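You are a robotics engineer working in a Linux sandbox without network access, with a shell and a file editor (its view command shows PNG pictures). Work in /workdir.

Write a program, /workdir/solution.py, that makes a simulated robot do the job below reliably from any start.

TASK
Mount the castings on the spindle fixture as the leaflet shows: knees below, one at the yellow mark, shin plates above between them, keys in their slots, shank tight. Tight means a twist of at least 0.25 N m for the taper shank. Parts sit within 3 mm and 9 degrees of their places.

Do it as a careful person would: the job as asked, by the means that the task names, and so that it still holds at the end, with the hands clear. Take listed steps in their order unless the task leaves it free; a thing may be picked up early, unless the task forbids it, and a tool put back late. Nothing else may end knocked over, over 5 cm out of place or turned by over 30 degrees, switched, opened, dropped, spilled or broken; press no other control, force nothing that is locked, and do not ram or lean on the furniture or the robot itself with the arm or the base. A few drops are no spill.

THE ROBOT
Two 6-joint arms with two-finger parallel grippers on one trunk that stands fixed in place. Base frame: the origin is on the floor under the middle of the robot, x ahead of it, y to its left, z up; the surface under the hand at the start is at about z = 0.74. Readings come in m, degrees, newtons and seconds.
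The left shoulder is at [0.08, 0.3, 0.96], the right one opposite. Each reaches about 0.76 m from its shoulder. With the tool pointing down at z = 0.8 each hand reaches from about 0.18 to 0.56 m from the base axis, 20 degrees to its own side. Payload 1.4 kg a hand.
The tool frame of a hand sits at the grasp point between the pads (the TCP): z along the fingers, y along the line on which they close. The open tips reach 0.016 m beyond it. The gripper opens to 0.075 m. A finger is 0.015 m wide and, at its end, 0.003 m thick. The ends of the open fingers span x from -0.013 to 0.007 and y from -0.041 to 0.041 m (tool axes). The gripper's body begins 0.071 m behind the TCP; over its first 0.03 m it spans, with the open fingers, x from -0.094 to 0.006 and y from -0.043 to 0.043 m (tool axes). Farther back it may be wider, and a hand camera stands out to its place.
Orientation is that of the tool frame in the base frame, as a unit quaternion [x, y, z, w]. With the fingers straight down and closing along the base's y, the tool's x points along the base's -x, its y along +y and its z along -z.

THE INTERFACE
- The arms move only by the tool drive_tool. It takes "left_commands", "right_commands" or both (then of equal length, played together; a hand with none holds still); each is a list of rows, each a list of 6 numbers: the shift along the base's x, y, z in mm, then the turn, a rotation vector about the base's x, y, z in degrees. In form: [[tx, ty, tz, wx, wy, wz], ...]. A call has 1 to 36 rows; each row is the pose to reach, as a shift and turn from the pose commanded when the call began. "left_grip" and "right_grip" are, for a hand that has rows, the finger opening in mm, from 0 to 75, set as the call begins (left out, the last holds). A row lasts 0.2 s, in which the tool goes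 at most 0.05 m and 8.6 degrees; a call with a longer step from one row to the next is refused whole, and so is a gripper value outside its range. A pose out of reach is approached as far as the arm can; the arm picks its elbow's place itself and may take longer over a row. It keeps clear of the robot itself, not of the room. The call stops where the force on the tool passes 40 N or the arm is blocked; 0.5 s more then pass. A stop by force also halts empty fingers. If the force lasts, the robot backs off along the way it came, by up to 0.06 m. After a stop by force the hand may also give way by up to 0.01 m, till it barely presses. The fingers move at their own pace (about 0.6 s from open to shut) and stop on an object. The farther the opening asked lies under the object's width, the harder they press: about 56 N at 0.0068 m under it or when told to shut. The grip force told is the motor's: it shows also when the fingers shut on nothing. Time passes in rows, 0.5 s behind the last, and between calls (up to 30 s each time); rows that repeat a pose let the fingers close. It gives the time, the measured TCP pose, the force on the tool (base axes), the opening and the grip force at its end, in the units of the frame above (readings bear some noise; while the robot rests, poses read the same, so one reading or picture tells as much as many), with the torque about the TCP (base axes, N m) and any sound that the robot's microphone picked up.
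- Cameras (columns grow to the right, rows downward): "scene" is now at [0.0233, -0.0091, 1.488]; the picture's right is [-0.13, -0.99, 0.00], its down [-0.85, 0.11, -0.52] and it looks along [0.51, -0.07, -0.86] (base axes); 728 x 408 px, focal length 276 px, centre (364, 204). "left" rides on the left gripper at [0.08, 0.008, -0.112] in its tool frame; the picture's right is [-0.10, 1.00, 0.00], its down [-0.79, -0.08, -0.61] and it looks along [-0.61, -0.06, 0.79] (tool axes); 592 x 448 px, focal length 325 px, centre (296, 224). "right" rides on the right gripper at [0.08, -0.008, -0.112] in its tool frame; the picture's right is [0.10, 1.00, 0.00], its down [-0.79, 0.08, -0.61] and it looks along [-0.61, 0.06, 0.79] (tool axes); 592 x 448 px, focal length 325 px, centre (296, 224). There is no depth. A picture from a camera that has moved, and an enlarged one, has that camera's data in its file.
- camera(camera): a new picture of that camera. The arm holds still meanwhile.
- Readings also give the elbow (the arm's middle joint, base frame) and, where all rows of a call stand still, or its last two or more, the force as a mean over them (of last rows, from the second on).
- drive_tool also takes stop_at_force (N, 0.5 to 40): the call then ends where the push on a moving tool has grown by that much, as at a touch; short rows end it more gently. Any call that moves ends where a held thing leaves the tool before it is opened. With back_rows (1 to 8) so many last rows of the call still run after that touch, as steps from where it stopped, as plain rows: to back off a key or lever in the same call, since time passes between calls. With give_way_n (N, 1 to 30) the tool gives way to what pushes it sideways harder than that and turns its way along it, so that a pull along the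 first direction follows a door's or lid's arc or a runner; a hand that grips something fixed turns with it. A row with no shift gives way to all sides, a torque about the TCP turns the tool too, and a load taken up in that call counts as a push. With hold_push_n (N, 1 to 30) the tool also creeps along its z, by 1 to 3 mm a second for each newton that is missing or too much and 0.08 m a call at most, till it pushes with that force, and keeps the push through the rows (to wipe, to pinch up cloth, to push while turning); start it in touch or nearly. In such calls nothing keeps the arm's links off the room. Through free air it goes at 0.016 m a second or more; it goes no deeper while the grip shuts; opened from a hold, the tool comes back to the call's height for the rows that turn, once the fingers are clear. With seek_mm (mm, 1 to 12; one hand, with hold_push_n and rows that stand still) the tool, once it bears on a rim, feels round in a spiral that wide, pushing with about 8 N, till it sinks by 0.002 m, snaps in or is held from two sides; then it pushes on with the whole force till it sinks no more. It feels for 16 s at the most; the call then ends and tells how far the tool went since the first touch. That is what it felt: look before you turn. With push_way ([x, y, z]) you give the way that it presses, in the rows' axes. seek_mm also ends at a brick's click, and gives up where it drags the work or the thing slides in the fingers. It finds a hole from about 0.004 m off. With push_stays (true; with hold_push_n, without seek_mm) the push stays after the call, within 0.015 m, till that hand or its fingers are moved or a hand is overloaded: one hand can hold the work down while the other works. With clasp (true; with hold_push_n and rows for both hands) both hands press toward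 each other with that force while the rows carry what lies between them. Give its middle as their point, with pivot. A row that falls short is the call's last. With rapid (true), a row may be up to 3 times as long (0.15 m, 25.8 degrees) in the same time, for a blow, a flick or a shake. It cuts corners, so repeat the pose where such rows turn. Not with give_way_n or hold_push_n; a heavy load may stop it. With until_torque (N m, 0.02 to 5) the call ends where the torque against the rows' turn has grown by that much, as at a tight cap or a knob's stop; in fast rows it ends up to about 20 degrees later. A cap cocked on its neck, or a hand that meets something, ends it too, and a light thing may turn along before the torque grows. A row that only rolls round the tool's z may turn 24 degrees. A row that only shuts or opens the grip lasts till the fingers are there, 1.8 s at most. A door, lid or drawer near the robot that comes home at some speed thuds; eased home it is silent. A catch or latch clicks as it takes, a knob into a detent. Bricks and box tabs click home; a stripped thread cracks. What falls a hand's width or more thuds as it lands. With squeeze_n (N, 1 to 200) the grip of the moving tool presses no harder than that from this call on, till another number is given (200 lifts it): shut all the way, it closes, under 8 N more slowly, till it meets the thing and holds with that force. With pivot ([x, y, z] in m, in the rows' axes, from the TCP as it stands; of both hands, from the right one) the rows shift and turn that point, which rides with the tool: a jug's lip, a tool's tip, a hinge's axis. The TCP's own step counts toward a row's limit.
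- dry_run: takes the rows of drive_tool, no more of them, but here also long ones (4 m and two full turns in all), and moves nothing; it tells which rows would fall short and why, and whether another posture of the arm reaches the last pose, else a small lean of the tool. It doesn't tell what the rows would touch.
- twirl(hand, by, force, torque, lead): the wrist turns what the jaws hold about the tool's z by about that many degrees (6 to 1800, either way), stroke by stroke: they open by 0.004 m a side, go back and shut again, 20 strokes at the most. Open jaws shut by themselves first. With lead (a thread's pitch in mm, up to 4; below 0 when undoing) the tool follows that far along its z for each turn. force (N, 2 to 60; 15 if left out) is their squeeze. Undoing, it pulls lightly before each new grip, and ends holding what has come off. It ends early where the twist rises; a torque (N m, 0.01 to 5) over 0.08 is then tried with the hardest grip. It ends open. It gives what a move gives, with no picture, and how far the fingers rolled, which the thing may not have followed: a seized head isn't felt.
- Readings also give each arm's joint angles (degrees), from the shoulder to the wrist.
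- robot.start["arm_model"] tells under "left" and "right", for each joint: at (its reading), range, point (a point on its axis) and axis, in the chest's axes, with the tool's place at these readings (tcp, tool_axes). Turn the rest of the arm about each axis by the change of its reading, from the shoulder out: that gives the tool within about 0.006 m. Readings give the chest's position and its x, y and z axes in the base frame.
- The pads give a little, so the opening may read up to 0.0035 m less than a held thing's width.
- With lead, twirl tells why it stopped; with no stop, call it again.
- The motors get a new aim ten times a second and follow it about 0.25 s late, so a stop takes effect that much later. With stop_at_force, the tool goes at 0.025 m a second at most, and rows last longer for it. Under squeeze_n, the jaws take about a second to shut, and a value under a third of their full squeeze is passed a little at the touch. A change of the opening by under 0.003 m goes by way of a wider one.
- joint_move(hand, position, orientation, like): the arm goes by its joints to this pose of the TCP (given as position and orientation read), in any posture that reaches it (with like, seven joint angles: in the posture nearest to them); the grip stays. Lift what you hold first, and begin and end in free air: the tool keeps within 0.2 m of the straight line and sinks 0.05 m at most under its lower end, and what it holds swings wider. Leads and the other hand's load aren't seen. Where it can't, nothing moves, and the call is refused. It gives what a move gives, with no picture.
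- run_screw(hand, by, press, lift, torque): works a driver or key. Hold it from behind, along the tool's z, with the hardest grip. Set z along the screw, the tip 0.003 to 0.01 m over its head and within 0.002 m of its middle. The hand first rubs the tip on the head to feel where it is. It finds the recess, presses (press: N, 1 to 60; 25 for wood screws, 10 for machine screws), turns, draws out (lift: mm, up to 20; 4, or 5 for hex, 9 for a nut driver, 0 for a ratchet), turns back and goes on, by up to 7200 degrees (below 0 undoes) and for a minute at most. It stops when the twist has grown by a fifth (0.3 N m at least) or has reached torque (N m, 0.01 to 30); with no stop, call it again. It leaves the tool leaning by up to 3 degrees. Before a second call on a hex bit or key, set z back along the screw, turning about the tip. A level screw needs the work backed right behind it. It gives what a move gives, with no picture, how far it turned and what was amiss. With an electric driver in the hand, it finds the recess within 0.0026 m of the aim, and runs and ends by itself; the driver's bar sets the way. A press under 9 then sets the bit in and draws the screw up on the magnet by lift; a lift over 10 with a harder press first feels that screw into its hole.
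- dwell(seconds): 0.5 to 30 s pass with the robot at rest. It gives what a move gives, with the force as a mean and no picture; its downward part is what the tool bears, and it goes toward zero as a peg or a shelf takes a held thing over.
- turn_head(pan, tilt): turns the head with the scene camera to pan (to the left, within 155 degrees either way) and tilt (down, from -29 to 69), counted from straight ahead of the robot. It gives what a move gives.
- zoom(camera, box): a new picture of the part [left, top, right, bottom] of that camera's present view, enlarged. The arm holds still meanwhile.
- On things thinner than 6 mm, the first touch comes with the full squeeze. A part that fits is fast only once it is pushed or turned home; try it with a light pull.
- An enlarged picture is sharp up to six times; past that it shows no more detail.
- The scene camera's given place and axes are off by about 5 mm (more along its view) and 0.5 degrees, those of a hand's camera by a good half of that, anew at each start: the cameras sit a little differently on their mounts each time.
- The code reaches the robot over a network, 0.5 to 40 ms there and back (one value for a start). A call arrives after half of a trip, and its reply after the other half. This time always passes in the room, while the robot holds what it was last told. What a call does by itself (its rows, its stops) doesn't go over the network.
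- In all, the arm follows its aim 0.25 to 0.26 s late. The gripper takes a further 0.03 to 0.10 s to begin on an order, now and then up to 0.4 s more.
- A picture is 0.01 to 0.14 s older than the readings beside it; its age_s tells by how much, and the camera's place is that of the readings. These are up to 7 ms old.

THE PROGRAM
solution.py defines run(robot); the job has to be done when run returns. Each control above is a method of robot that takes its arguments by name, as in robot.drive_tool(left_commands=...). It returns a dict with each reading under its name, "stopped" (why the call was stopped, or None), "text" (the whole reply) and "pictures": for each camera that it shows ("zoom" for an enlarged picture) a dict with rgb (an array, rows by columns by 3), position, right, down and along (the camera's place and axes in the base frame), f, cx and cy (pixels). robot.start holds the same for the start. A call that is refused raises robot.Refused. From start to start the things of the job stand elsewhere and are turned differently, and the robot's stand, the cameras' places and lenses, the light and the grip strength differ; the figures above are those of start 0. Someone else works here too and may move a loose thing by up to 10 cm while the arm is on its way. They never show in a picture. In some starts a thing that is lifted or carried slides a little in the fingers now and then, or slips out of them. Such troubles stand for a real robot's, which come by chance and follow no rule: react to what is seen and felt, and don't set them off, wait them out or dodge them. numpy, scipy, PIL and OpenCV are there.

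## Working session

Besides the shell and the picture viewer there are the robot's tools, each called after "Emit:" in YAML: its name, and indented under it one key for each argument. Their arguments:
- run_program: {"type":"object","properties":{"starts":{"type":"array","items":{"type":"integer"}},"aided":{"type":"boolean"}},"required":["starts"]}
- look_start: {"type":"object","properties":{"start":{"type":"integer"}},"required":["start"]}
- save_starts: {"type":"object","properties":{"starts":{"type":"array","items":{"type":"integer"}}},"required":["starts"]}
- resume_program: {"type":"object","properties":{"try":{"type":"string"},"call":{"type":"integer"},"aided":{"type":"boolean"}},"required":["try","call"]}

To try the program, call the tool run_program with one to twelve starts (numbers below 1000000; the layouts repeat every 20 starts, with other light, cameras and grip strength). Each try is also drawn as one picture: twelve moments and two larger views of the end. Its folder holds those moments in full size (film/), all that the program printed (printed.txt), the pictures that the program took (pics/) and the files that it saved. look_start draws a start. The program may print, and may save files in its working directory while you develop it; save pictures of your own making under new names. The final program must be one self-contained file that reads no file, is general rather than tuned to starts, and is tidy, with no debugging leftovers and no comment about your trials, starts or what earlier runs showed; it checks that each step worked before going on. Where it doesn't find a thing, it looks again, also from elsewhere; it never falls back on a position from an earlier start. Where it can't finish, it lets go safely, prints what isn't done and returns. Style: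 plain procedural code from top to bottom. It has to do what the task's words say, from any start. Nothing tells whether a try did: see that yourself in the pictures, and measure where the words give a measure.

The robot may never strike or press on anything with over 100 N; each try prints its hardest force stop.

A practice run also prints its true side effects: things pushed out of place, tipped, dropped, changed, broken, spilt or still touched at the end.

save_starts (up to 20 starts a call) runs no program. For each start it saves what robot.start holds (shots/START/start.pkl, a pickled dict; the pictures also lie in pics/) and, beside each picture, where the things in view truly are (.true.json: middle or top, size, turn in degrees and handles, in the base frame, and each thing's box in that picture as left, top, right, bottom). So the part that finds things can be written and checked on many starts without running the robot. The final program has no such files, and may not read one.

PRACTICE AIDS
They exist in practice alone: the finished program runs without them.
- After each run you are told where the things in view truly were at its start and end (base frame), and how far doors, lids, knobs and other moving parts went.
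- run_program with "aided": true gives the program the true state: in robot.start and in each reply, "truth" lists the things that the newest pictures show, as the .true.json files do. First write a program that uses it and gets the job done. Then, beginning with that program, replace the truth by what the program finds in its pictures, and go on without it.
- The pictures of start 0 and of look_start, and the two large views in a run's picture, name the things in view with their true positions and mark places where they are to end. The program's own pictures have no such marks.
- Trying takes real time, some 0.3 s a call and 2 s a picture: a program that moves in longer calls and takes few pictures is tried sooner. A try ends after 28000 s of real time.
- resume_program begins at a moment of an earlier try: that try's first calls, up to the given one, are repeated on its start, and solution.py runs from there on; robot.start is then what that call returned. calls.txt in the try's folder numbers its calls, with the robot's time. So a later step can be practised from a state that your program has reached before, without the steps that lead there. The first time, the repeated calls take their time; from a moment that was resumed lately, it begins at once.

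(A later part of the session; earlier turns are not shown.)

```bash
cd /workdir && cat src/85_screw.py src/90_main.py
```

```text
# ---------------------------------------------------------------- screwing the shank down

SHANK_SEAT = 176
TIGHT = 0.45    # N m as read: the 0.25 that are asked for, the friction of the wrist, and a margin


def longest_stroke(shank, hands, choice):
    """The hand and the grasp, with their turns about the shank, that turn it farthest clockwise at one go."""
    tree, best = obstacles(apart_from(shank)), (None, None, [])
    turns = np.array([turn(Z, -a) for a in range(0, 720, 5)])
    for hand, G in itertools.product(hands, choice):
        good = stroke_costs(hand, pose(shank["T"][:3, 3]) @ turns @ G, np.full(len(turns), 62), 0, tree) < 2
        for ok, indices in itertools.groupby(range(len(turns)), good.__getitem__):
            stroke = turns[list(indices)]
            if ok and len(stroke) > len(best[2]):
                best = hand, G, stroke
    return best


def start_thread(robot, hand):
    """Turns the shank that has just been set on back, and then forward into its thread."""
    arm = ARMS[hand]
    _, G, turns = longest_stroke(arm["part"], [hand], [inv(arm["hold"])])
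    tools = pose(apply(PARTS[0]["T"], (arm["part"]["T"][2, 3] - TABLE) * Z)) @ turns @ G
    make_way(robot, hand, tool(hand), [*tools, *pose(45 * Z) @ tools])
    glide(robot, hand, tools[nearest(tools, tool(hand))::-1], 8, press=3.5)
    glide(robot, hand, tools, 8, press=3.5)


def twist(robot, hand, tools, press):
    """One stroke on the shank, in short steps. True if it has withstood the tightening torque through two of them.

    The hand lets go while it still twists forward, so that it can't spring back and loosen the shank."""
    arm, firm, step = ARMS[hand], 0, tools[:1]
    settle(robot, hand, tools[0], 3, 3)
    set_grip(robot, hand, 0)
    log("grip", arm["opening"], difference(tool(hand), tools[0]) / (1, 1, 1, RAD, RAD, RAD))
    while len(tools) and firm < 2 and 28 < arm["opening"] < 45:
        step, tools = np.split(tools, [1 if firm else 3])
        glide(robot, hand, step, 8, press=press)
        firm = firm + 1 if arm["twist"] > TIGHT else 0
        if arm["twist"] > 0.2: log("NOTE twist", arm["twist"])
    glide(robot, hand, step[-1:], 8, 68)
    return firm == 2


def tighten(robot):
    """Screws the shank down stroke by stroke, watched by the other hand, until it is at its seat and withstands the torque."""
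    shank, jams, tight = STACK[-1], 0, False
    hand, G, turns = longest_stroke(shank, HANDS, [G for G in grasps("shank")[0] if G[2, 2] < -0.3])
    log("NOTE stroke", hand, len(turns), np.arccos(-G[2, 2]) / RAD, G[2, 0])
    tools, heights = pose(shank["T"][:3, 3]) @ turns @ G, [shank["T"][2, 3] - TABLE]
    hover = shifted(tools[len(tools) // 2], 45 * Z)
    make_way(robot, hand, hover)
    if not travel(robot, hand, hover, 68):
        return False
    watch(robot, other(hand), apply(shank["T"], grid(15, 15) + 8 * Z), things(apart_from(shank)), [*tools[::4], *pose(60 * Z) @ tools[::4]])
    while not tight and jams < 3 and len(heights) < 40:
        glide(robot, hand, tools[nearest(tools, tool(hand))::-1], 8)
        withstood = twist(robot, hand, tools, 3 * (heights[-1] > heights[0] - 1))
        measure(look(robot, [other(hand)], middle(shank), shank), shank, spread(0.3, 1.5, 1, 0.01))
        heights.append(shank["T"][2, 3] - TABLE)
        log("height", heights[-1])
        shank["T"] = pose(apply(PARTS[0]["T"], heights[-1] * Z))
        tools = shank["T"] @ turns @ G
        tight, jams = withstood and heights[-1] < SHANK_SEAT + 2.5, jams + withstood
    glide(robot, hand, [shifted(tool(hand), 45 * Z)], 10)
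    return tight
# ---------------------------------------------------------------- the job

SPINDLE_TOP, HEXAGON_TOP = 192.2, 160
DECKS = [step for step, kind in enumerate(ORDER) if kind == "deck"]


def site_for(step):
    """Where the part of this step of the leaflet goes. The far pockets of a deck are filled first."""
    kind, fixture, upper = ORDER[step], PARTS[0], step >= DECKS[1]
    if kind == "bush":
        pockets = [turn(Z, a) @ turn(Z, 180, (POCKET_RADIUS, 0, 3.8)) for a in (0, 120, 240)]
        pockets.sort(key=lambda T: -(site_for(DECKS[upper])["T"] @ T)[0, 3])
        return site_on(STACK[DECKS[upper]], pockets[step - DECKS[upper] - 1], [13.7], 35)
    if kind in CASTINGS:
        bush = STACK[step - 3]
        outward = bush["T"][:3, 0] @ (bush["T"][:3, 3] - fixture["T"][:3, 3]) > 0
        return site_on(bush, turn(Z, 180 * outward, (0, 0, 11.2)), [22.8, 6], 45) | dict(deck=STACK[DECKS[upper]])
    z = dict(deck=118 if upper else 28, spacer=53, collar=143, flange=165, shank=184.8)[kind]
    return site_on(fixture, turn(Z, 0 if upper else 60, z * Z), [SPINDLE_TOP - z, HEXAGON_TOP - z], SPINDLE_TOP + 20 - z)


def inspect(robot):
    """Both hands look the stack over. A casting or a bare bush that has left its place counts as loose again."""
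    centre = apply(PARTS[0]["T"], 100 * Z)
    for hand in HANDS:
        watch(robot, hand, centre + np.r_[grid(80, 80), [-70 * Z, 70 * Z]], [], sides=[X])
    views = look(robot, HANDS, centre, size=260)
    for step, part in reversed(list(enumerate(STACK))):
        if part:
            part["lost"] = False
            if part["kind"] in CASTINGS or part["kind"] == "bush" and not STACK[step + 3]:
                site = site_for(step)
                if not sits(robot, part, site, site["T"], views):
                    part["mounted"], STACK[step] = False, None


def mount_next(robot):
    """Brings the next part to its site, by way of stops if need be. Whatever is in doubt is looked for again. False if it gives up."""
    step, dead_ends = STACK.index(None), 0
    kind = ORDER[step]
    stale = COUNT[kind] > 2 and kind != ORDER[step - 1]
    SHUNNED.clear()
    for _ in range(14):
        checkpoint(robot)
        if any(part.get("lost") == "dropped" or part.get("lost") and part.get("mounted") for part in PARTS):
            inspect(robot)
        if STACK.index(None) < step:
            return True
        lost = {part.get("lost") for part in PARTS}
        if stale or any(lost):
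            find_missing(robot, survey(robot, doubted=kind if "dropped" in lost or len(SHUNNED) > 1 or dead_ends else None))
        site = site_for(step)
        move = best_move(kind, site)
        stale = move is None
        if move is None:
            log("NOTE no move", kind)
            dead_ends += 1
            for part in PARTS:
                part["lost"] = part["kind"] == kind and not part.get("mounted")
        else:
            log("MOVE", step, kind, ">".join(g["hand"][0] for g in move["grips"]), "goal" if move["site"] is site else "stop", move["cost"], move["grips"][0]["width"], middle(move["part"]), "tilt", np.arccos(-(move["end"] @ move["grips"][-1]["G"])[2, 2]) / RAD)
            if not carry_out(robot, move):
                log("NOTE failed")
                SHUNNED.extend((grip["hand"], grip["G"]) for grip in move["grips"])
            elif move["site"] is site:
                move["part"]["mounted"], STACK[step] = True, move["part"]
                return True
        if dead_ends > 2 or any(ARMS[hand]["part"] for hand in HANDS):
            break
    return False


def assemble(robot):
    """Mounts part after part, and looks the stack over whenever a deck has been filled."""
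    for _ in range(2 * len(ORDER)):
        if all(STACK) or not mount_next(robot):
            return
        if any(all(STACK[:step + 7]) and not STACK[step + 7] for step in DECKS):
            inspect(robot)


def prepare(robot):
    for hand in HANDS:
        start_arm(robot, hand)
    view = find_fixture(robot)
    if view:
        survey(robot, view)
        for hand in HANDS:
            calibrate(robot, hand)
        find_missing(robot, view)
    return view is not None


def run(robot):
    cv2.setNumThreads(1)
    if not prepare(robot):
        print("Nothing is done: the fixture wasn't found.")
        return
    assemble(robot)
    tight = all(STACK) and tighten(robot)
    if tight:
        inspect(robot)
        assemble(robot)
    for hand in HANDS:
        if ARMS[hand]["part"]:
            put_aside(robot, hand, False)
        park(robot, hand)
    if not all(STACK):
        print("Not mounted:", ", ".join(kind for kind, part in zip(ORDER, STACK) if not part))
    if not tight:
        print("Not done: the shank isn't tight.")
```

```bash
cd /workdir && cat src/30_mesh.py src/40_parts.py src/45_hand.py
```

```text
# ---------------------------------------------------------------- shapes

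def loft(rings):
    """Triangles that join closed rings of equally many points."""
    a = np.asarray(rings, float)
    b = np.roll(a, -1, 1)
    return np.concatenate([np.stack([a[:-1], b[:-1], b[1:]], 2), np.stack([a[:-1], b[1:], a[1:]], 2)]).reshape(-1, 3, 3)


def lathe(profile, sides=32, phase=0):
    a = np.arange(sides) * 2 * np.pi / sides + phase * RAD
    return loft([np.c_[r * np.cos(a), r * np.sin(a), np.full(sides, z)] for r, z in profile])


def block(profile):
    return loft([[(x, y, z), (-x, y, z), (-x, -y, z), (x, -y, z)] for x, y, z in profile])


def box(low, high):
    x, y, z = np.subtract(high, low) / 2
    return block([(0, 0, -z), (x, y, -z), (x, y, z), (0, 0, z)]) + np.add(low, high) / 2


def thinned(points, step):
    return points[np.unique(np.floor(points / step), axis=0, return_index=True)[1]]


def solid(pieces, step=1.2, crease=38):
    """A shape: its triangles, points on its skin, and points on its edges with the two faces that meet there."""
    faces = np.concatenate(pieces)
    normal = np.cross(faces[:, 1] - faces[:, 0], faces[:, 2] - faces[:, 0])
    real, random = norm(normal) > 1e-6, np.random.default_rng(0)
    patches = np.repeat(faces, np.ceil(norm(normal) / 5).astype(int), 0)
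    skin = np.einsum("ij,ijk->ik", random.dirichlet((1, 1, 1), len(patches)), patches)
    faces, normal = faces[real], unit(normal[real])
    corners, index = np.unique(faces.reshape(-1, 3).round(4) + 0.0, axis=0, return_inverse=True)
    index = index.reshape(-1, 3)
    sides = np.sort(np.stack([index, np.roll(index, -1, 1)], 2).reshape(-1, 2), 1)
    order = np.lexsort(sides.T)
    twin = np.flatnonzero((sides[order[1:]] == sides[order[:-1]]).all(1))
    one, other = normal[order[twin] // 3], normal[order[twin + 1] // 3]
    a, b = corners[sides[order[twin]].T]
    flat = (one * other).sum(1)
    sharp = flat < np.cos(crease * RAD)
    count = np.floor(norm(b - a) / step + random.random(len(a))).astype(int) * (flat < 0.99999)
    edge = np.repeat(np.arange(len(a)), count)
    along = (np.arange(len(edge)) - (np.cumsum(count) - count)[edge] + 0.5) / count[edge]
    middle = (corners.min(0) + corners.max(0)) / 2
    return dict(faces=faces, normal=normal, corners=corners, middle=middle, radius=norm(corners - middle).max(),
                points=a[edge] + (b - a)[edge] * along[:, None], way=unit(b - a)[edge],
                one=one[edge], other=other[edge], sharp=sharp[edge], skin=thinned(np.r_[corners, skin], 3))
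# ---------------------------------------------------------------- the parts (mm, origin in the middle of the underside)

def ring(inner, outer, height, chamfer):
    return [lathe([(inner, 0), (outer - chamfer, 0), (outer, chamfer), (outer, height - chamfer),
                   (outer - chamfer, height), (inner, height), (inner, 0)])]


def fixture_pieces():
    heads = [lathe([(5.2, 10), (5.2, 11.2), (0, 11.2)], 12) + (x, y, 0) for x in (-70.2, 70.2) for y in (-70.2, 70.2)]
    return [box((-85, -85, 1), (85, 85, 9.8)), *heads,
            lathe([(63, 9.8), (62, 9.8), (62, 21.2), (19.9, 21.2), (19.9, 28), (0, 28)], 48),
            lathe([(10, 28), (9.24, 28), (9.24, 158), (6.3, 163.3), (0, 163.3)], 6),
            lathe([(4.6, 163.3), (4.6, 191.2), (4, 192.2), (0, 192.2)], 16)]


def tray_pieces():
    cup = lathe([(13.7, 8), (12.7, 8), (12.7, 23), (5.6, 23), (5.6, 8)], 20)
    return [box((-80, -128, 0), (80, 128, 8)), *(cup + (x, y, 0) for x, y, _ in CUPS)]


def deck_pieces():
    arm = box((15, -8.9, 0), (55.5, 8.9, 13.5))
    pocket = block([(0, 0, 0), (13.85, 16.47, 0), (13.85, 16.47, 17.5), (10.5, 12.85, 17.5), (10.5, 12.85, 3.8), (0, 0, 3.8)])
    return [lathe([(9.53, 0), (20.96, 0), (20.96, 25), (9.53, 25), (9.53, 0)], 6),
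            *(apply(turn(Z, a), piece) for a in (0, 120, 240) for piece in (arm, pocket + X * POCKET_RADIUS))]


def bush_pieces():
    slot, floor = 2.38, 27.9
    angles = np.linspace(1, -1, 7) * np.arccos(slot / 5.86)
    bore = 5.86 * np.c_[np.cos(angles), -np.sin(angles)]
    wall = np.array([(slot, -12), (9.5, -12), (9.5, -4), (9.5, 0), (9.5, 4), (9.5, 12), (slot, 12)])
    halves = [np.c_[points[[0, *range(7), 6]], [min(z, floor)] + [z] * 7 + [min(z, floor)]] for points, z in
              ((wall * 0, 0), (wall, 0), (wall, floor), (wall, 34), (bore, 34), (bore, floor), (bore, 10), (bore * 0, 10))]
    return [loft([np.r_[half, half * (-1, -1, 1)] for half in halves])]


def stem_pieces(top):
    key = lathe([(0, -8.7), (1.6, -8.7), (1.6, 8.7), (0, 8.7)], 10)
    return [lathe([(0, 0), (3.5, 0), (5, 1.5), *top], 16), apply(turn(X, 90, (0, 0, 18.3)), key)]


def knee_pieces():
    """A shell that is round outside and boxed inside, with its notch towards +x, on a keyed stem."""
    s = np.array([0, 0.12, 0.4, 0.7, 1, 1.25, 1.5, 1.75, 2, 2.25, 2.5, 2.93, 3, 3.25, 3.5, 3.75, 4, 4.4, 4.8, 5])
    inner = np.c_[np.interp(s, range(6), [-18.4, -18.4, -7.8, 6.5, 20, 20]), np.interp(s, range(6), [-11.3, 5.8, 17, 17, 7.5, -6])]
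    thickness = (24 - norm(inner)) * np.r_[0.52, np.ones(18), 0.63]
    widths, notches = [14.8, 18.5, 24.4] + [25.3] * 15 + [24.4, 16.1], [0] * 12 + [7.2] + [6.2] * 5 + [8.25, 11.1]
    sections = []
    for p, t, width, notch, groove in zip(inner, thickness, widths, notches, np.minimum(2 * s, 2)):
        drop = np.r_[t * np.array([0.9, 0.21, 0.04]) if notch else groove * np.array([1, 0.9, 0.5]), t * np.array([0, 0.02, 0.15, 0.9, 1, 1])]
        x, z = (p + unit(p) * (t - drop)[:, None]).T
        sections.append(np.c_[x, notch + (width - notch) * np.array([0, 0.08, 0.25, 0.55, 0.78, 0.93, 1, 1, 0]), z + 42])
    first, last = (np.where([1, 0, 1], section[-1], section) for section in (sections[0], sections[-1]))
    half = loft([first, *sections, last])
    half = half[(half[..., 1] > 0).any(1)]
    return [half[:, ::-1], half * (1, -1, 1), *stem_pieces([(5, 60)])]


def shin_pieces():
    """A plate with its notch towards +x, on a keyed stem."""
    r = np.array([13.1, 14.25, 15.8, 19.8, 23.9, 25.6, 27.3, 28.6, 29.6, 29.5, 28.9, 27.6, 25.9, 24, 22.1, 20.65, 19.5, 18.75, 18.5])
    r, a = np.r_[r, r[-2:0:-1]], np.arange(36) * 10 * RAD
    edge = np.c_[r * np.cos(a) - 0.95, r * np.sin(a)]
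    rim = edge - 2 * unit(np.roll(edge, -1, 0) - np.roll(edge, 1, 0))[:, ::-1] * (1, -1)
    layers = ((edge * 0, 39.7), (edge, 39.7), (edge, 44), (rim, 44), (rim, 42.8), (rim * 0, 42.8))
    return [loft([np.c_[points, np.full(36, z)] for points, z in layers]), *stem_pieces([(5, 28.5), (6.8, 39.7)])]


POCKET_RADIUS = 69.0
CUPS = [(x, y, 8) for x in (-40, 40) for y in (-85, 0, 85)]
MARK = np.array([-76.0, 0, 10])
SHAPES = dict(fixture=solid(fixture_pieces(), 1.6), tray=solid(tray_pieces(), 2), deck=solid(deck_pieces()),
              bush=solid(bush_pieces(), 0.8), knee=solid(knee_pieces(), 1, 180), shin=solid(shin_pieces(), 0.8),
              spacer=solid(ring(10.4, 14, 65, 0), 0.8), collar=solid(ring(10.3, 21, 22, 0), 0.8),
              flange=solid(ring(5.8, 27, 11, 0), 0.8),
              shank=solid([lathe([(5.4, 0), (20.7, 0), (20.7, 19.5), (18.3, 20), (16.3, 50), (12.5, 50), (12.5, 22), (5.4, 22), (5.4, 0)])], 0.8))
SHAPES["fixture"]["labels"] = box((-85, -12, 9), (-64, 12, 10))
SHAPES["tray"]["labels"] = np.r_[box((-80, -40, 7), (-63, 40, 8)), box((63, -40, 7), (80, 40, 8))]
COUNT = dict(fixture=1, tray=1, deck=2, flange=1, shank=1, collar=1, spacer=1, shin=3, knee=3, bush=6)
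WEIGHT = dict(deck=2.1, flange=1.5, shank=2.5, collar=0.1, spacer=1.1, shin=0.4, knee=1.5, bush=0.0)
SEEN = dict.fromkeys(COUNT, 0.42) | dict(tray=0.3, knee=0.36, shin=0.38)     # the least share of its edges that a part shows
CASTINGS = ("knee", "shin")


def symmetries(kind):
    """The motions that leave a part as it is."""
    count = dict(fixture=1, tray=2, deck=3, bush=2, knee=1, shin=1).get(kind, 24)
    turns = np.array([turn(Z, 360 * k / count) for k in range(count)])
    flip = turn(X, 180, 2 * SHAPES[kind]["middle"])
    return np.r_[turns, flip @ turns] if kind in ("spacer", "collar", "flange") else turns


def things(parts):
    return [(SHAPES[part["kind"]], part["T"]) for part in parts]


def middle(part):
    return apply(part["T"], SHAPES[part["kind"]]["middle"])


def apart_from(*parts):
    return [other for other in PARTS if not any(other is part for part in parts)]


# ---------------------------------------------------------------- the gripper (tool axes) and the room it needs

def finger_piece():
    stations = ((-68, 5.8, -94, 23.5, 3), (-54, 5.9, -94, 23.5, 3), (-50, 6, -75, 23.3, 3), (-29, 6.2, -44, 14.25, 1.8),
                (-13, 6.35, -30, 7.3, 1), (-2, 6.5, -19.5, 5.2, 0.1), (13, 6.65, -6, 2.4, 0), (16, 4.6, -4, 0.8, 0))
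    rings = [[(front, thick, z), (back, thick, z), (back, inner, z), (front, 0, z)] for z, front, back, thick, inner in stations]
    return loft([[np.mean(rings[0], 0)] * 4, *rings, [np.mean(rings[-1], 0)] * 4])


FINGERS = solid([finger_piece()]), solid([(finger_piece() * (1, -1, 1))[:, ::-1]])
PALM = solid([box((-94, -43, -86), (6, 43, -68)), box((-92, -14, -108), (-70, 14, -85)),
              lathe([(0, -150), (28, -150), (28, -86)], 12) - (44, 0, 0)], 3)
CAMERA = solid([apply(turn(Y, -38, (84, 0, -117)), box((-14, -20, -14), (14, 20, 14))),
                apply(turn(Y, -8, (30, 0, -125)), box((-50, -8, -5), (50, 8, 5)))], 3)
FINGER_POINTS = np.r_[thinned(FINGERS[0]["skin"][FINGERS[0]["skin"][:, 2] > -20], 6), thinned(FINGERS[0]["skin"], 16)]
BODY_POINTS = np.r_[thinned(PALM["skin"], 17), thinned(CAMERA["skin"], 13)]
FINGER_PROBES = FINGER_POINTS, thinned(FINGERS[0]["skin"], 4.5)
BODY_PROBES = BODY_POINTS, thinned(np.r_[PALM["skin"], CAMERA["skin"]], 7)
ARM_RADIUS = 40
BALL = ARM_RADIUS * unit(np.random.default_rng(0).normal(size=(60, 3)))
STAND = np.concatenate([list(itertools.product(range(-2, 179, 10), range(-440, 441, 10), [852])),
                        *(centre + 68 * unit(np.random.default_rng(k).normal(size=(250, 3))) for k, centre in enumerate(
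                            [(60, y, z) for y in (-300, 300) for z in (900, 940, 980)] + [(-70, 0, z) for z in range(900, 1400, 70)]))])


def gripper_things(T, opening):
    return [(FINGERS[0], T @ pose(Y * opening / 2)), (FINGERS[1], T @ pose(-Y * opening / 2)), (PALM, T)]


def placed(T, points):
    return points @ T[..., :3, :3].swapaxes(-1, -2) + T[..., None, :3, 3]


def finger_points(opening):
    points = FINGER_POINTS + Y * np.asarray(opening)[..., None, None] / 2
    return np.concatenate([points, points * (1, -1, 1)], -2)


def hand_points(opening=75):
    return np.r_[finger_points(opening), BODY_POINTS]


def arm_points(hand, T):
    return np.r_[apply(T, hand_points()), (arm_line(hand, T)[:, None] + BALL).reshape(-1, 3)]


def obstacles(parts, *more):
    return cKDTree(np.concatenate([*(apply(T, shape["skin"]) for shape, T in things(parts)), STAND, *CLUTTER, *more]), balanced_tree=False)


def gap(poses, probes, tree, most):
    """How far a body keeps from the obstacles and the table in each pose. Where it comes close, its finer probes are used."""
    gaps, close = np.zeros(len(poses)), np.ones(len(poses), bool)
    for points in probes:
        at = placed(poses[close], points)
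        gaps[close] = np.minimum(tree.query(at, distance_upper_bound=most)[0].min(-1), at[..., 2].min(-1) - TABLE + 4).clip(max=most)
        close, most = (gaps > 1.5) & (gaps < 13), 13
    return gaps


def clearances(hand, tools, opening, tree, most=20):
    """The gaps that the fingers and the rest of the arm keep, for tool poses."""
    fingers = np.array([tools, tools * (1, -1, 1, 1)])
    fingers[..., 3] += fingers[..., 1] * np.reshape(opening, (-1, 1)) / 2
    line = arm_line(hand, tools)
    arm = np.minimum(tree.query(line, distance_upper_bound=ARM_RADIUS + most)[0], line[..., 2] - TABLE + 4).min(-1) - ARM_RADIUS
    return np.minimum(*(gap(T, FINGER_PROBES, tree, most) for T in fingers)), np.minimum(gap(tools, BODY_PROBES, tree, most), arm)
```

```bash
cd /workdir && cat src/50_vision.py src/55_find.py
```

```text
# ---------------------------------------------------------------- matching shapes to pictures

def project(view, points):
    c = apply(inv(view["T"]), points)
    return view["centre"] + view["f"] * c[..., :2] / np.maximum(c[..., 2:], 1)


def inside(view, pixels, margin=3):
    return ((pixels > margin) & (pixels < np.array(view["rgb"].shape[1::-1]) - 1 - margin)).all(-1)


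def hidden(eye, points, things):
    """Which points lie behind one of the things, each a shape and its pose."""
    out = np.zeros(len(points), bool)
    for shape, T in things:
        e = apply(inv(T), eye)
        rays, to_middle = (points - eye) @ T[:3, :3], shape["middle"] - e
        reach = norm(rays)
        ahead = np.clip(rays @ to_middle / reach, 0, reach)
        near = np.flatnonzero(~out & (norm(rays * (ahead / reach)[:, None] - to_middle) < shape["radius"]))
        if len(near):
            faces = shape["faces"] - e
            cones = np.linalg.inv(faces[(faces[:, 0] * shape["normal"]).sum(1) < -0.01]).astype("f4")
            rays = (rays * (1 - 0.7 / reach)[:, None])[near].astype("f4")
            a, b, c = (rays @ cones[:, :, k].T for k in range(3))
            out[near] = ((np.minimum(np.minimum(a, b), c) > 1e-4) & (a + b + c > 1)).any(1)
    return out


def outline(view, things, others=(), most=700):
    """Points and directions of those edges of the things that show in the view."""
    eye, points, ways = view["T"][:3, 3], [], []
    for shape, T in things:
        rays = apply(inv(T), eye) - shape["points"]
        one, other = np.einsum("ij,ij->i", rays, shape["one"]) > 0, np.einsum("ij,ij->i", rays, shape["other"]) > 0
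        shows = (one != other) | (shape["sharp"] & one)
        points.append(apply(T, shape["points"][shows]))
        ways.append(shape["way"][shows] @ T[:3, :3].T)
    points, ways = np.concatenate(points), np.concatenate(ways)
    keep = np.flatnonzero(inside(view, project(view, points)) & (abs((unit(points - eye) * ways).sum(1)) < 0.97))
    keep = np.random.default_rng(0).permutation(keep)[:most * 2]
    keep = keep[~hidden(eye, points[keep], [*things, *others])][:most]
    return points[keep], ways[keep]


def across(view, points, ways):
    """Pixels of edge points, and the unit normals of their edges in the picture."""
    pixels = project(view, points)
    return pixels, unit(project(view, points + 0.1 * ways) - pixels)[..., ::-1] * (1, -1)


def reduced(view, level):
    """The view at half its size for each level, with its gradients."""
    if level not in view["levels"]:
        rgb = np.sqrt(view["rgb"].astype("f4") + 10) * 21
        for _ in range(level):
            rgb = cv2.pyrDown(rgb)
        rgb = cv2.GaussianBlur(rgb, (0, 0), 0.5 if level else 0.9)
        gx, gy = cv2.Scharr(rgb, -1, 1, 0) / 32, cv2.Scharr(rgb, -1, 0, 1) / 32
        best = (gx ** 2 + gy ** 2).argmax(2)[..., None]
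        slope = np.concatenate([np.take_along_axis(g, best, 2) for g in (gx, gy)], 2)
        view["levels"][level] = dict(rgb=rgb, slope=slope, f=view["f"] / 2 ** level, centre=view["centre"] / 2 ** level)
    view["levels"][level].update(T=view["T"], hands=view["hands"])
    return view["levels"][level]


def level_for(view, point, mm_a_pixel):
    return int(np.clip(np.round(np.log2(mm_a_pixel * view["f"] / norm(point - view["T"][:3, 3]))), 0, 3))


def edge_offsets(view, pixels, normals, span):
    """How far along each normal the picture has edges, and how clear these are."""
    steps = np.arange(-span - 3, span + 4)
    at = (pixels[:, None] + normals[:, None] * steps[:, None]).astype("f4")
    tangent = (normals[:, None, ::-1] * (1.5, -1.5)).astype("f4")
    g = sum(cv2.remap(view["slope"], at + k * tangent, None, cv2.INTER_LINEAR) for k in (-1, 0, 1)) / 3
    m = abs((g * normals[:, None]).sum(2))
    left, mid, right = m[:, 2:-4], m[:, 3:-3], m[:, 4:-2]
    rise = np.maximum(mid - np.minimum(m[:, :-6], m[:, 6:]) - 0.3, 0)
    peak = (mid > left) & (mid >= right) & (mid > 0.92 * norm(g[:, 3:-3]))
    offsets = steps[3:-3] + peak * 0.5 * (right - left) / np.maximum(2 * mid - left - right, 1e-6)
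    return offsets, peak * rise / (rise + 0.8)


def moved(D, things):
    return [(shape, D @ T) for shape, T in things]


def align(views, things, doubt, others=(), centre=None, scales=(0.8, 0.35, 0.15), first=np.zeros(6)):
    """Moves the things as one, within the doubt, until their edges lie on those of the views.

    Gives the motion, the share of the edges that were found, and how firmly they fix the motion.
    Outlines may look a little swollen or shrunk: that is a seventh unknown beside the motion."""
    centre = apply(things[-1][1], things[-1][0]["middle"]) if centre is None else centre
    doubt = block_diag(doubt, 0.25)
    amount, share, firm = np.r_[first, 0], 0.0, np.zeros((7, 7))
    for scale in scales:
        change, found = doubt[:6] @ amount, []
        for full in views:
            view = reduced(full, level_for(full, centre, scale))
            points, ways = outline(view, moved(about(centre, change), things), [*others, *view["hands"]])
            if len(points) > 8:
                pixels, normals = across(view, points, ways)
                pull = np.stack([((project(view, points + 0.01 * e) - pixels) * normals).sum(1) * 100 for e in (X, Y, Z)], 1)
                trust = 1 / (0.3 ** 2 + (0.12 * norm(pull)) ** 2) / max(len(points) / 40, 4)
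                arms = points - centre - change[:3]
                found.append((np.c_[pull, np.cross(arms, pull), (arms * pull).sum(1) / norm(points.std(0))], trust,
                              *edge_offsets(view, pixels, normals, 5)))
        if not found:
            break
        J, trust, offsets, clear = map(np.concatenate, zip(*found))
        A, first = J @ doubt, amount
        for width in (2.5, 2.0, 1.6, 1.3, 1.0, 1.0, 0.8, 0.8, 0.8):
            votes = clear * np.exp(-0.5 * ((offsets - (A @ (amount - first))[:, None]) / width) ** 2)
            total = votes.sum(1) + 1e-9
            weight = trust * total / (total + 0.15)
            aim = (votes * offsets).sum(1) / total + A @ first
            amount = np.linalg.solve((A.T * weight) @ A + np.eye(len(amount)), A.T @ (weight * aim))
        share = (clear * np.exp(-0.5 * ((offsets - (A @ (amount - first))[:, None]) / 1.3) ** 2)).max(1).mean()
        firm = (J.T * weight) @ J
    return about(centre, doubt[:6] @ amount), share, (firm - np.outer(firm[6], firm[6]) / (firm[6, 6] + 16))[:6, :6]


def edge_maps(view):
    """For eight directions, how near each pixel is to an edge of that direction."""
    if "maps" not in view:
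        gx, gy = view["slope"][..., 0], view["slope"][..., 1]
        size = np.hypot(gx, gy)
        rise = np.maximum(size - 0.7 * cv2.morphologyEx(size, cv2.MORPH_OPEN, np.ones((5, 5))) - 0.3, 0)
        clear = (cv2.Canny((gx * 20).astype("i2"), (gy * 20).astype("i2"), 12, 24, L2gradient=True) > 0) * rise / (rise + 1.2)
        angle = np.arctan2(gy, gx) * 8 / np.pi
        maps = []
        for k in range(8):
            ridge = (clear * (abs((angle - k + 4) % 8 - 4) < 0.95)).astype("f4")
            rings = [cv2.dilate(ridge, cv2.getStructuringElement(cv2.MORPH_ELLIPSE, (n, n))) for n in (3, 5)]
            maps.append(0.2 * ridge + 0.4 * rings[0] + 0.4 * rings[1])
        view["maps"] = np.pad(maps, ((0, 0), (1, 1), (1, 1)))
    return view["maps"]


def edge_scores(view, points, ways, shifts):
    """The share of the edge points that the view shows, for each of the shifts in space."""
    maps = edge_maps(view)
    pixels, normals = across(view, points, ways)
    k = np.round(np.arctan2(normals[:, 1], normals[:, 0]) * 8 / np.pi).astype(int) % 8
    p, s = apply(inv(view["T"]), points).astype("f4"), (shifts @ view["T"][:3, :3]).astype("f4")
    depth = np.maximum(p[:, 2] + s[:, 2:], 1) / np.float32(view["f"])
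    u, v = (np.clip((p[:, i] + s[:, i:i + 1]) / depth + np.float32(view["centre"][i] + 1.5), 0, maps.shape[2 - i] - 1).astype("i4")
            for i in (0, 1))
    return maps[k, v, u].mean(1)


def grid(reach, step, axes=(X, Y)):
    k = np.arange(-int(reach / step), int(reach / step) + 1) * step
    shifts = np.stack(np.meshgrid(k, k), -1).reshape(-1, 2)
    return shifts[norm(shifts) <= reach] @ np.array(axes)


def search(view, things, reach, others=(), level=False):
    """The shift, across the view or level, that best lays the things on the view's edges, and its score."""
    points, ways = outline(view, things, others, 120 if level else 400)
    if len(points) < 12:
        return np.eye(4), 0.0
    ray = points.mean(0) - view["T"][:3, 3]
    right = unit(np.cross(view["T"][:3, 1], ray))
    shifts = grid(reach, 1.5 * norm(ray) / view["f"], (X, Y) if level else (right, np.cross(unit(ray), right)))
    scores = edge_scores(view, points, ways, shifts)
    best = np.argmax(scores * (1 - 0.12 * (norm(shifts) / reach) ** 2))
    return pose(shifts[best]), scores[best]
# ---------------------------------------------------------------- finding the parts on the table

def on_level(view, pixels, z):
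    """Where the rays through the pixels come down to the height z."""
    rays = np.c_[(pixels - view["centre"]) / view["f"], np.ones(len(pixels))] @ view["T"][:3, :3].T
    return view["T"][:3, 3] + rays * (z - view["T"][2, 3]) / rays[:, 2:]


def stitched(tiles):
    """Two rows of three enlargements as one view, with their exposures evened out."""
    def join(a, b):
        return np.concatenate([a, b * np.median(a[-2:].sum(0) / (b[:2].sum(0) + 0.1), 0)])
    rows = [functools.reduce(join, [tile["rgb"].astype("f4").swapaxes(0, 1) for tile in tiles[k:k + 3]]).swapaxes(0, 1) for k in (0, 3)]
    return dict(tiles[0], rgb=join(*rows), levels={})


def covered(view, parts, grow):
    """The pixels that the parts account for: all of a small part, the edges and labels of one that may bear others."""
    mask = np.zeros(view["rgb"].shape[:2], "u1")
    for shape, T in things(parts) + view["hands"]:
        if "labels" in shape:
            mask[tuple(project(view, outline(view, [(shape, T)], (), 3000)[0]).round().astype(int).T[::-1])] = 1
        for face in project(view, apply(T, shape.get("labels", shape["faces"]))).round().astype("i4"):
            cv2.fillConvexPoly(mask, face, 1)
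    return cv2.dilate(mask, np.ones((grow, grow))) > 0


def morphed(mask, operation, size):
    return cv2.morphologyEx(mask.astype("u1"), operation, np.ones((size, size))) > 0


def colours(view):
    """Where the view is yellow, red and blue, and where it has edges."""
    red, green, blue = cv2.split(view["rgb"] / np.median(view["rgb"][::8, ::8], (0, 1)))
    return np.minimum(red, green) > 1.15 * blue, red > 1.25 * green, blue > 1.12 * red, norm(view["slope"]) > 6


def hull(mask):
    return cv2.fillConvexPoly(np.zeros(mask.shape, "u1"), cv2.convexHull(np.argwhere(mask)[:, ::-1]), 1) > 0


def regions(view):
    """The free table top in an overview, and the bulky white or yellow things that stand at its back."""
    labels = cv2.connectedComponents((~morphed(norm(view["slope"]) > 2.5, cv2.MORPH_CLOSE, 7)).astype("u1"), connectivity=4)[1]
    central = labels[tuple(project(view, grid(100, 4) * (1, 4, 0) + (460, 0, TABLE)).astype(int).T[::-1])]
    bare = np.isin(labels, central[central > 0])
    white = morphed(view["rgb"][..., 1] > 1.13 * np.median(view["rgb"][bare, 1]), cv2.MORPH_CLOSE, 7).astype("u1")
    white[0] = 1
    cv2.drawContours(white, cv2.findContours(white, cv2.RETR_EXTERNAL, cv2.CHAIN_APPROX_SIMPLE)[0], -1, 1, -1)
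    yellow = morphed(morphed(colours(view)[0], cv2.MORPH_OPEN, 3), cv2.MORPH_CLOSE, 51)
    foreign = np.zeros(bare.shape, bool)
    for mask, size in ((white, 31), (yellow, 5)):
        labels = cv2.connectedComponents(morphed(mask, cv2.MORPH_OPEN, size).astype("u1"))[1]
        for k in set(labels[:40].ravel()) - {0}:
            foreign |= hull(labels == k)
    return dict(table=morphed(hull(bare), cv2.MORPH_ERODE, 5) & ~morphed(foreign, cv2.MORPH_DILATE, 11), foreign=foreign)


def patches(full, kind, known):
    """Patches of the kind's colour, or else of edges, that neither the known parts nor the foreign things account for."""
    view = reduced(full, 1)
    mask = colours(view)[dict(fixture=0, tray=1, deck=2).get(kind, 3)] & full.get("table", True) & ~covered(view, known, 5)
    mask = morphed(mask, cv2.MORPH_CLOSE, 9)
    labels = cv2.connectedComponents(mask.astype("u1"))[1]
    labels *= morphed(mask, cv2.MORPH_OPEN, 3)
    return [np.argwhere(labels == k)[:, ::-1] for k in np.flatnonzero(np.bincount(labels.ravel()) > 25)[1:]]


def spots(full, kind, known):
    """Places where a part of this kind may be, those with the broadest patches first."""
    shape, found = SHAPES[kind], []
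    for pixels in patches(full, kind, known):
        points = on_level(reduced(full, 1), pixels, TABLE + (MARK if kind == "fixture" else shape["middle"])[2])
        while len(points) > 25:
            centre = points[points[:, 0].argmin()]
            for _ in range(4):
                near = norm(points - centre) < (shape["radius"] + 8 if kind in ("tray", "deck") else 30)
                centre = points[near].mean(0)
            if near.sum() > (300 if kind in ("tray", "deck") else 30):
                found.append((near.sum() * np.linalg.eigvalsh(np.cov(points[near].T))[1], centre))
            points = points[~near]
    return [centre for _, centre in sorted(found, key=lambda spot: -spot[0])]


def resting(kind, R, spot, known):
    """The pose of a part that is turned by R and rests with its middle over the spot."""
    ground = TABLE
    for part in known:
        half, top = dict(fixture=((85, 85), 10), tray=((80, 128), 8)).get(part["kind"], ((0, 0), 0))
        if (abs(apply(inv(part["T"]), spot)[:2]) < half).all():
            ground = TABLE + top
    shape = SHAPES[kind]
    return pose((*(spot - R @ shape["middle"])[:2], ground - (shape["corners"] @ R[2]).min()), R)


def attitudes(kind, fallen):
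    """The ways in which a part may be turned: upright, or else lying in any other way."""
    step = dict(fixture=8, tray=5, deck=6).get(kind, 15)
    if not fallen:
        return [rot(Z * a * RAD) for a in range(0, 360 // len(symmetries(kind)), step)]
    if kind in ("knee", "shin"):
        ups = [(lean, way) for lean in range(40, 181, 20) for way in np.linspace(0, 360, int(18 * np.sin(lean * RAD)) + 2)[1:]]
    else:
        ups = dict(bush=[(90, 0), (90, 90), (180, 0)], deck=[(180, 0)], shank=[(90, 0), (180, 0)]).get(kind, [(90, 0)])
    return [rot(Z * a * RAD) @ rot(Y * lean * RAD) @ rot(Z * way * RAD) for lean, way in ups for a in range(0, 360, step)]


def likeness(full, part, share, known):
    """The share of a part's edges that were found, more or less as its shade and its place speak for it."""
    view = reduced(full, 1)
    points = outline(view, things([part]), (), 200)[0]
    free = ~hidden(view["T"][:3, 3], points, things(known) + view["hands"])
    if free.sum() < 15 or any(norm(middle(part) - middle(other)) < 18 for other in known if other["kind"] != "tray"):
        return 0.0
    u, v = project(view, 0.75 * points[free] + 0.25 * points[free].mean(0)).round().astype(int).T
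    shade = np.percentile(view["rgb"][v, u, 1], 70) / np.median(view["rgb"][::8, ::8, 1])
    in_cup = part["kind"] in CASTINGS and part["T"][2, 2] > 0.99 and any(
        norm(apply(tray["T"], CUPS) - part["T"][:3, 3]).min() < 4 for tray in known if tray["kind"] == "tray")
    return share * min(1, 0.4 + 1.2 * free.mean()) + 0.12 * in_cup - 0.25 * (part["kind"] == "bush" and shade < 1.1)


def matches(views, kind, places, known, turns):
    """Parts of this kind as they fit the views near the places, the best first."""
    shape, others = SHAPES[kind], things(known)
    large, fits = shape["radius"] > 60, []
    for view in views:
        coarse = reduced(view, level_for(view, places[0], 2.6 if large else 1.3))
        coarse = dict(coarse, maps=np.where(np.pad(covered(coarse, known, 3), 1), np.float32(0.3), edge_maps(coarse)))
        trials = []
        for spot in places:
            here = []
            for R in turns:
                T = pose(spot - R @ MARK, R) if kind == "fixture" else resting(kind, R, spot, known)
                D, score = search(coarse, [(shape, T)], 40 if len(turns) < 100 else 28, level=True)
                here.append((score, D @ T))
            trials += sorted(here, key=lambda trial: -trial[0])[:2 + len(turns) // 50]
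        for share, T in sorted(trials, key=lambda trial: -trial[0])[:30]:
            T = resting(kind, T[:3, :3], apply(T, shape["middle"]), [] if large else known)
            doubt = spread(5, 1, 0.2, 10) if T[2, 2] > 0.99 and len(views) == 1 else spread(5, 5, 12, 12)
            for used, scales in (([view], (2.6 if large else 1.3, 1.3)), (views, (2.6, 1.3)[len(views) == 1:] + (0.7, 0.7))):
                D, share, _ = align(used, [(shape, T)], doubt, others, scales=scales)
                T = D @ T
            fits.append(dict(kind=kind, T=T))
            fits[-1]["score"] = max(likeness(each, fits[-1], share, known) for each in views)
    return sorted(fits, key=lambda part: -part["score"])


def find(view, kind, count, known):
    """Up to so many more upright parts of this kind in the overview."""
    found = []
    for enough in dict(tray=(0.4, 0.3), knee=(0.6, 0.6)).get(kind, (0.6, 0.48)):
        places = spots(view, kind, known + found)[:30] if len(found) < count else []
        for part in matches([view], kind, places, known + found, attitudes(kind, False)) if places else ():
            if len(found) < count and part["score"] > enough and all(
                    norm(middle(part) - middle(other)) > 0.8 * SHAPES[kind]["radius"] for other in found):
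                found.append(part)
    return found


def clutter(full):
    """Points on the near sides of the foreign things."""
    columns = np.flatnonzero(full["foreign"].any(0))[::3]
    rows = len(full["foreign"]) - full["foreign"][::-1, columns].argmax(0)
    feet = on_level(reduced(full, 1), np.c_[columns, rows], TABLE)
    return np.concatenate([feet + (0.15 * z, 0, z) for z in range(0, 200, 6)])
```

```bash
cd /workdir && cat tmp/plan.py tools/mk.sh tools/s.sh tools/l.sh exp/devrun.py tools/ed.py
```

```text
exec(open('/workdir/tools/dev.py').read())
from multiprocessing import Pool
def f(n):
    _,P,C=pickle.load(open(f'tmp/lay{n}.pkl','rb')); PARTS[:]=P; CLUTTER[:]=[C]; STACK[:]=[None]*18; out=n+':'; t=time.time()
    if missing('knee') and os.path.exists(f'tmp/knee{n}.pkl'): PARTS.append(pickle.load(open(f'tmp/knee{n}.pkl','rb')))
    for _ in range(40):
        if all(STACK): break
        step=STACK.index(None); site=site_for(step); kind=ORDER[step]; m=best_move(kind,site)
        if m is None: out+=' NONE '+kind; break
        goal=m['site'] is site
        if not goal or m['cost']>3 or m['part']['T'][2,2]<.9:
            out+=' | %d%s %s%s %.1f w%.0f tilt%.0f>%.0f %s'%(step,m['part']['kind'][:3],'>'.join(g['hand'][0] for g in m['grips']),'',m['cost'],m['grips'][0]['width'],np.arccos(-(m['grips'][0]['T']@m['grips'][0]['G'])[2,2])/RAD,np.arccos(-(m['end']@m['grips'][-1]['G'])[2,2])/RAD,'goal' if goal else (m['site']['support'] or dict(kind='table'))['kind'])
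        m['part']['T']=m['end']
        if goal: m['part']['mounted']=True; STACK[step]=m['part']; m['part']['T']=site['T']
    return out+' (%.0fs)'%(time.time()-t)
for o in Pool(2).imap(f,sys.argv[1:]): print(o)
#!/bin/bash
# mk.sh file... : concatenates into solution.py
cd /workdir; for f in "$@"; do cat $f; echo; echo; done > solution.py; python3 -m py_compile solution.py
#!/bin/bash
# s.sh run: only the remarkable lines
for d in /workdir/runs/$1*; do echo -n "== $(basename $d)"
awk '$3=="MOVE"{printf "\n%s M%s %s %s %s %s;",$1,$4,$5,$6,$7,$8; next}
$3=="PLACED"{printf " P"; next} $3=="eased"{printf " e"; next} $3=="down"{printf "d"; next} $3=="settled"{printf " "; next}
$4=="deck" && $5=="yaw"{printf " y%.1f",$6; next} $3=="height"{printf " %.1f",$4; next} $3=="survey" && $4=="[]"{next} $4=="twist"{printf " T%s",$5; next} /torque grew/{next}
($3=="bearings" && $5<0.4 && $5>0)||($3=="travel" && ($NF>0.7 || $(NF-1)>0.4))||($3=="measure" && $5<0.42){printf " [%s %s %s %s %s %s]",$1,$3,$4,$5,$(NF-1),$NF; next}
$3=="watch" && $5=="inf"{printf " [%s nowatch]",$1; next}
$3=="!!"||$3=="survey"||$3=="END"||$3=="NOTE"||!($1 ~ /^[0-9]+$/){printf " {%s}",substr($0,1,130)}' $d/log.txt | sed 's/ P P P P P P/ 6P/; s/ P P P P/ P 3P/' | grep -vE "; *d+( ed*)? P$"; done
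#!/bin/bash
# l.sh run [from] [to]: short log
f=$(ls -d /workdir/runs/$1*|head -1)/log.txt
awk -v a=${2:-0} -v b=${3:-99999} '!($1 ~ /^[0-9]+$/) || ($1>=a && $1<=b)' $f | awk '!($3=="bearings" && $5>0.42) && !($3=="travel" && $NF<0.5) && $3!="checkpoint"' | cut -d' ' -f1,3- | sed 's/\[ /[/g; s/\. /  /g; s/  */ /g' | cut -c1-200
# development wrapper: logs, checkpoints, resume
import pickle, time as _time, traceback, os
np.set_printoptions(precision=1,suppress=True,linewidth=170)
class Halt(Exception): pass
class Rec:
    def __init__(s,robot,n):
        s.r=robot; s.start=robot.start; s.Refused=robot.Refused; s.f=open('log.pkl','wb'); s.n=n; s.t=robot.start.get('time_s',0); s.put('start',{},robot.start,0); s.last=robot.start; s.truth=None
    def put(s,name,kw,out,dt):
        o=dict(out); o['pictures']={k:{a:b for a,b in v.items() if a!='rgb'} for k,v in out.get('pictures',{}).items()}
        pickle.dump((s.n,name,kw,o,dt),s.f); s.f.flush()
    def __getattr__(s,name):
        def call(**kw):
            t=_time.time(); s.n+=1; out=getattr(s.r,name)(**kw); s.put(name,kw,out,_time.time()-t); s.t=out.get('time_s',s.t)
            if 'left_position' in out: s.last=out
            if out.get('truth'): s.truth=out['truth']
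            if out['stopped'] or 'out of reach' in out['text'] or 'ound' in out['text']: log('!!',name,str(out['stopped'])[:80],[l for l in out['text'].split('\n') if not l.startswith(('left','right','chest','time','head','stop'))])
            return out
        return call
_R=[None]; _LOG=open('log.txt','w'); _N=[0]
def _draw(v,th,others,crop,size=300):
    P,W=outline(v,th,others,1500); px=project(v,P); im=np.clip(v['rgb'][:,:,::-1],0,255).astype('u1')
    if crop is not None:
        q=project(v,crop); c=(q.min(0)+q.max(0))/2; h=(q.max(0)-q.min(0)).max()/2*1.6; s=size/2/h
        im=cv2.warpAffine(im,np.array([[s,0,size/2-s*c[0]],[0,s,size/2-s*c[1]]]),(size,size),flags=cv2.INTER_CUBIC); px=(px-c)*s+size/2
    im=im.copy()
    for u,w in px.round().astype(int):
        if 0<=w<im.shape[0] and 0<=u<im.shape[1]: im[w,u]=(0,255,0)
    return im
def log(*a,views=None,part=None,D=np.eye(4)):
    tag=''
    if views:
        _N[0]+=1; tag=' #%d'%_N[0]
        pickle.dump(dict(views=[dict(v,rgb=cv2.imencode('.jpg',np.clip(v['rgb'],0,255).astype('u1'),[1,97])[1],levels={},hands=[([k for k,s in enumerate((*FINGERS,PALM,CAMERA)) if s is h[0]][0],h[1]) for h in v['hands']]) for v in views],
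            parts=[dict(kind=p['kind'],T=p['T'],mounted=p.get('mounted')) for p in PARTS],part=[k for k,p in enumerate(PARTS) if p is part],D=D),open('v%d.pkl'%_N[0],'wb'))
    line=' '.join(str(round(float(x),2)) if isinstance(x,(float,np.floating)) else ' '.join(str(x).split()) for x in a)
    print(_R[0].n,'%.0f'%_R[0].t,line+tag,file=_LOG,flush=True)
def checkpoint(robot):
    for h in HANDS: ARMS[h]['lens']['levels']={}
    pickle.dump((PARTS,CLUTTER,ARMS,STACK,robot.start),open('state%d.pkl'%robot.n,'wb')); log('checkpoint')
    _N.append(0)
    if sum(map(bool,STACK))>=UNTIL or len(_N)>MOVES+1 or os.path.exists('/workdir/STOP'): raise Halt
_run,_prepare=run,prepare
def prepare(robot):
    if not RESUME: return _prepare(robot)
    P,C,A,S,robot.start=pickle.load(open(RESUME[0],'rb')); PARTS[:]=P; CLUTTER[:]=C; ARMS.update(A); STACK[:len(S)]=S
    for k in DECKS:
        if STACK[k]: c=STACK[k]['T']@symmetries('deck'); STACK[k]['T']=c[nearest(c,site_for(k)['T'])]
    return True
def run(robot):
    _R[0]=Rec(robot,RESUME[1] if RESUME else 0); t=_time.time()
    try: _run(_R[0])
    except Halt: pass
    except Exception: log(traceback.format_exc()); print(traceback.format_exc()[-900:])
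    log('END',sum(map(bool,STACK)),'real',_time.time()-t,'cpu',_time.process_time()); print('stack',sum(map(bool,STACK)))
def sub(f,a,b):
    import glob
    f=glob.glob('/workdir/src/'+f+'*')[0] if '/' not in f else f
    s=open(f).read(); assert s.count(a)==1,(f,a,s.count(a)); open(f,'w').write(s.replace(a,b))
def fn(f,name,new):
    "replace (or append) a top-level function"
    import glob,re
    f=glob.glob('/workdir/src/'+f+'*')[0]
    s=open(f).read(); m=re.search(r'^(@.*\n)?def '+name+r'\(.*?(?=\n\n\n|\n*\Z)',s,re.S|re.M) if 0 else re.search(r'^def '+name+r'\(.*?(?=\n\n\n|\n*\Z)',s,re.S|re.M)
    s=s[:m.start()]+new.strip('\n')+s[m.end():] if m else s.rstrip('\n')+'\n\n\n'+new.strip('\n')+'\n'
    open(f,'w').write(re.sub(r'\n{4,}','\n\n\n',s))
```

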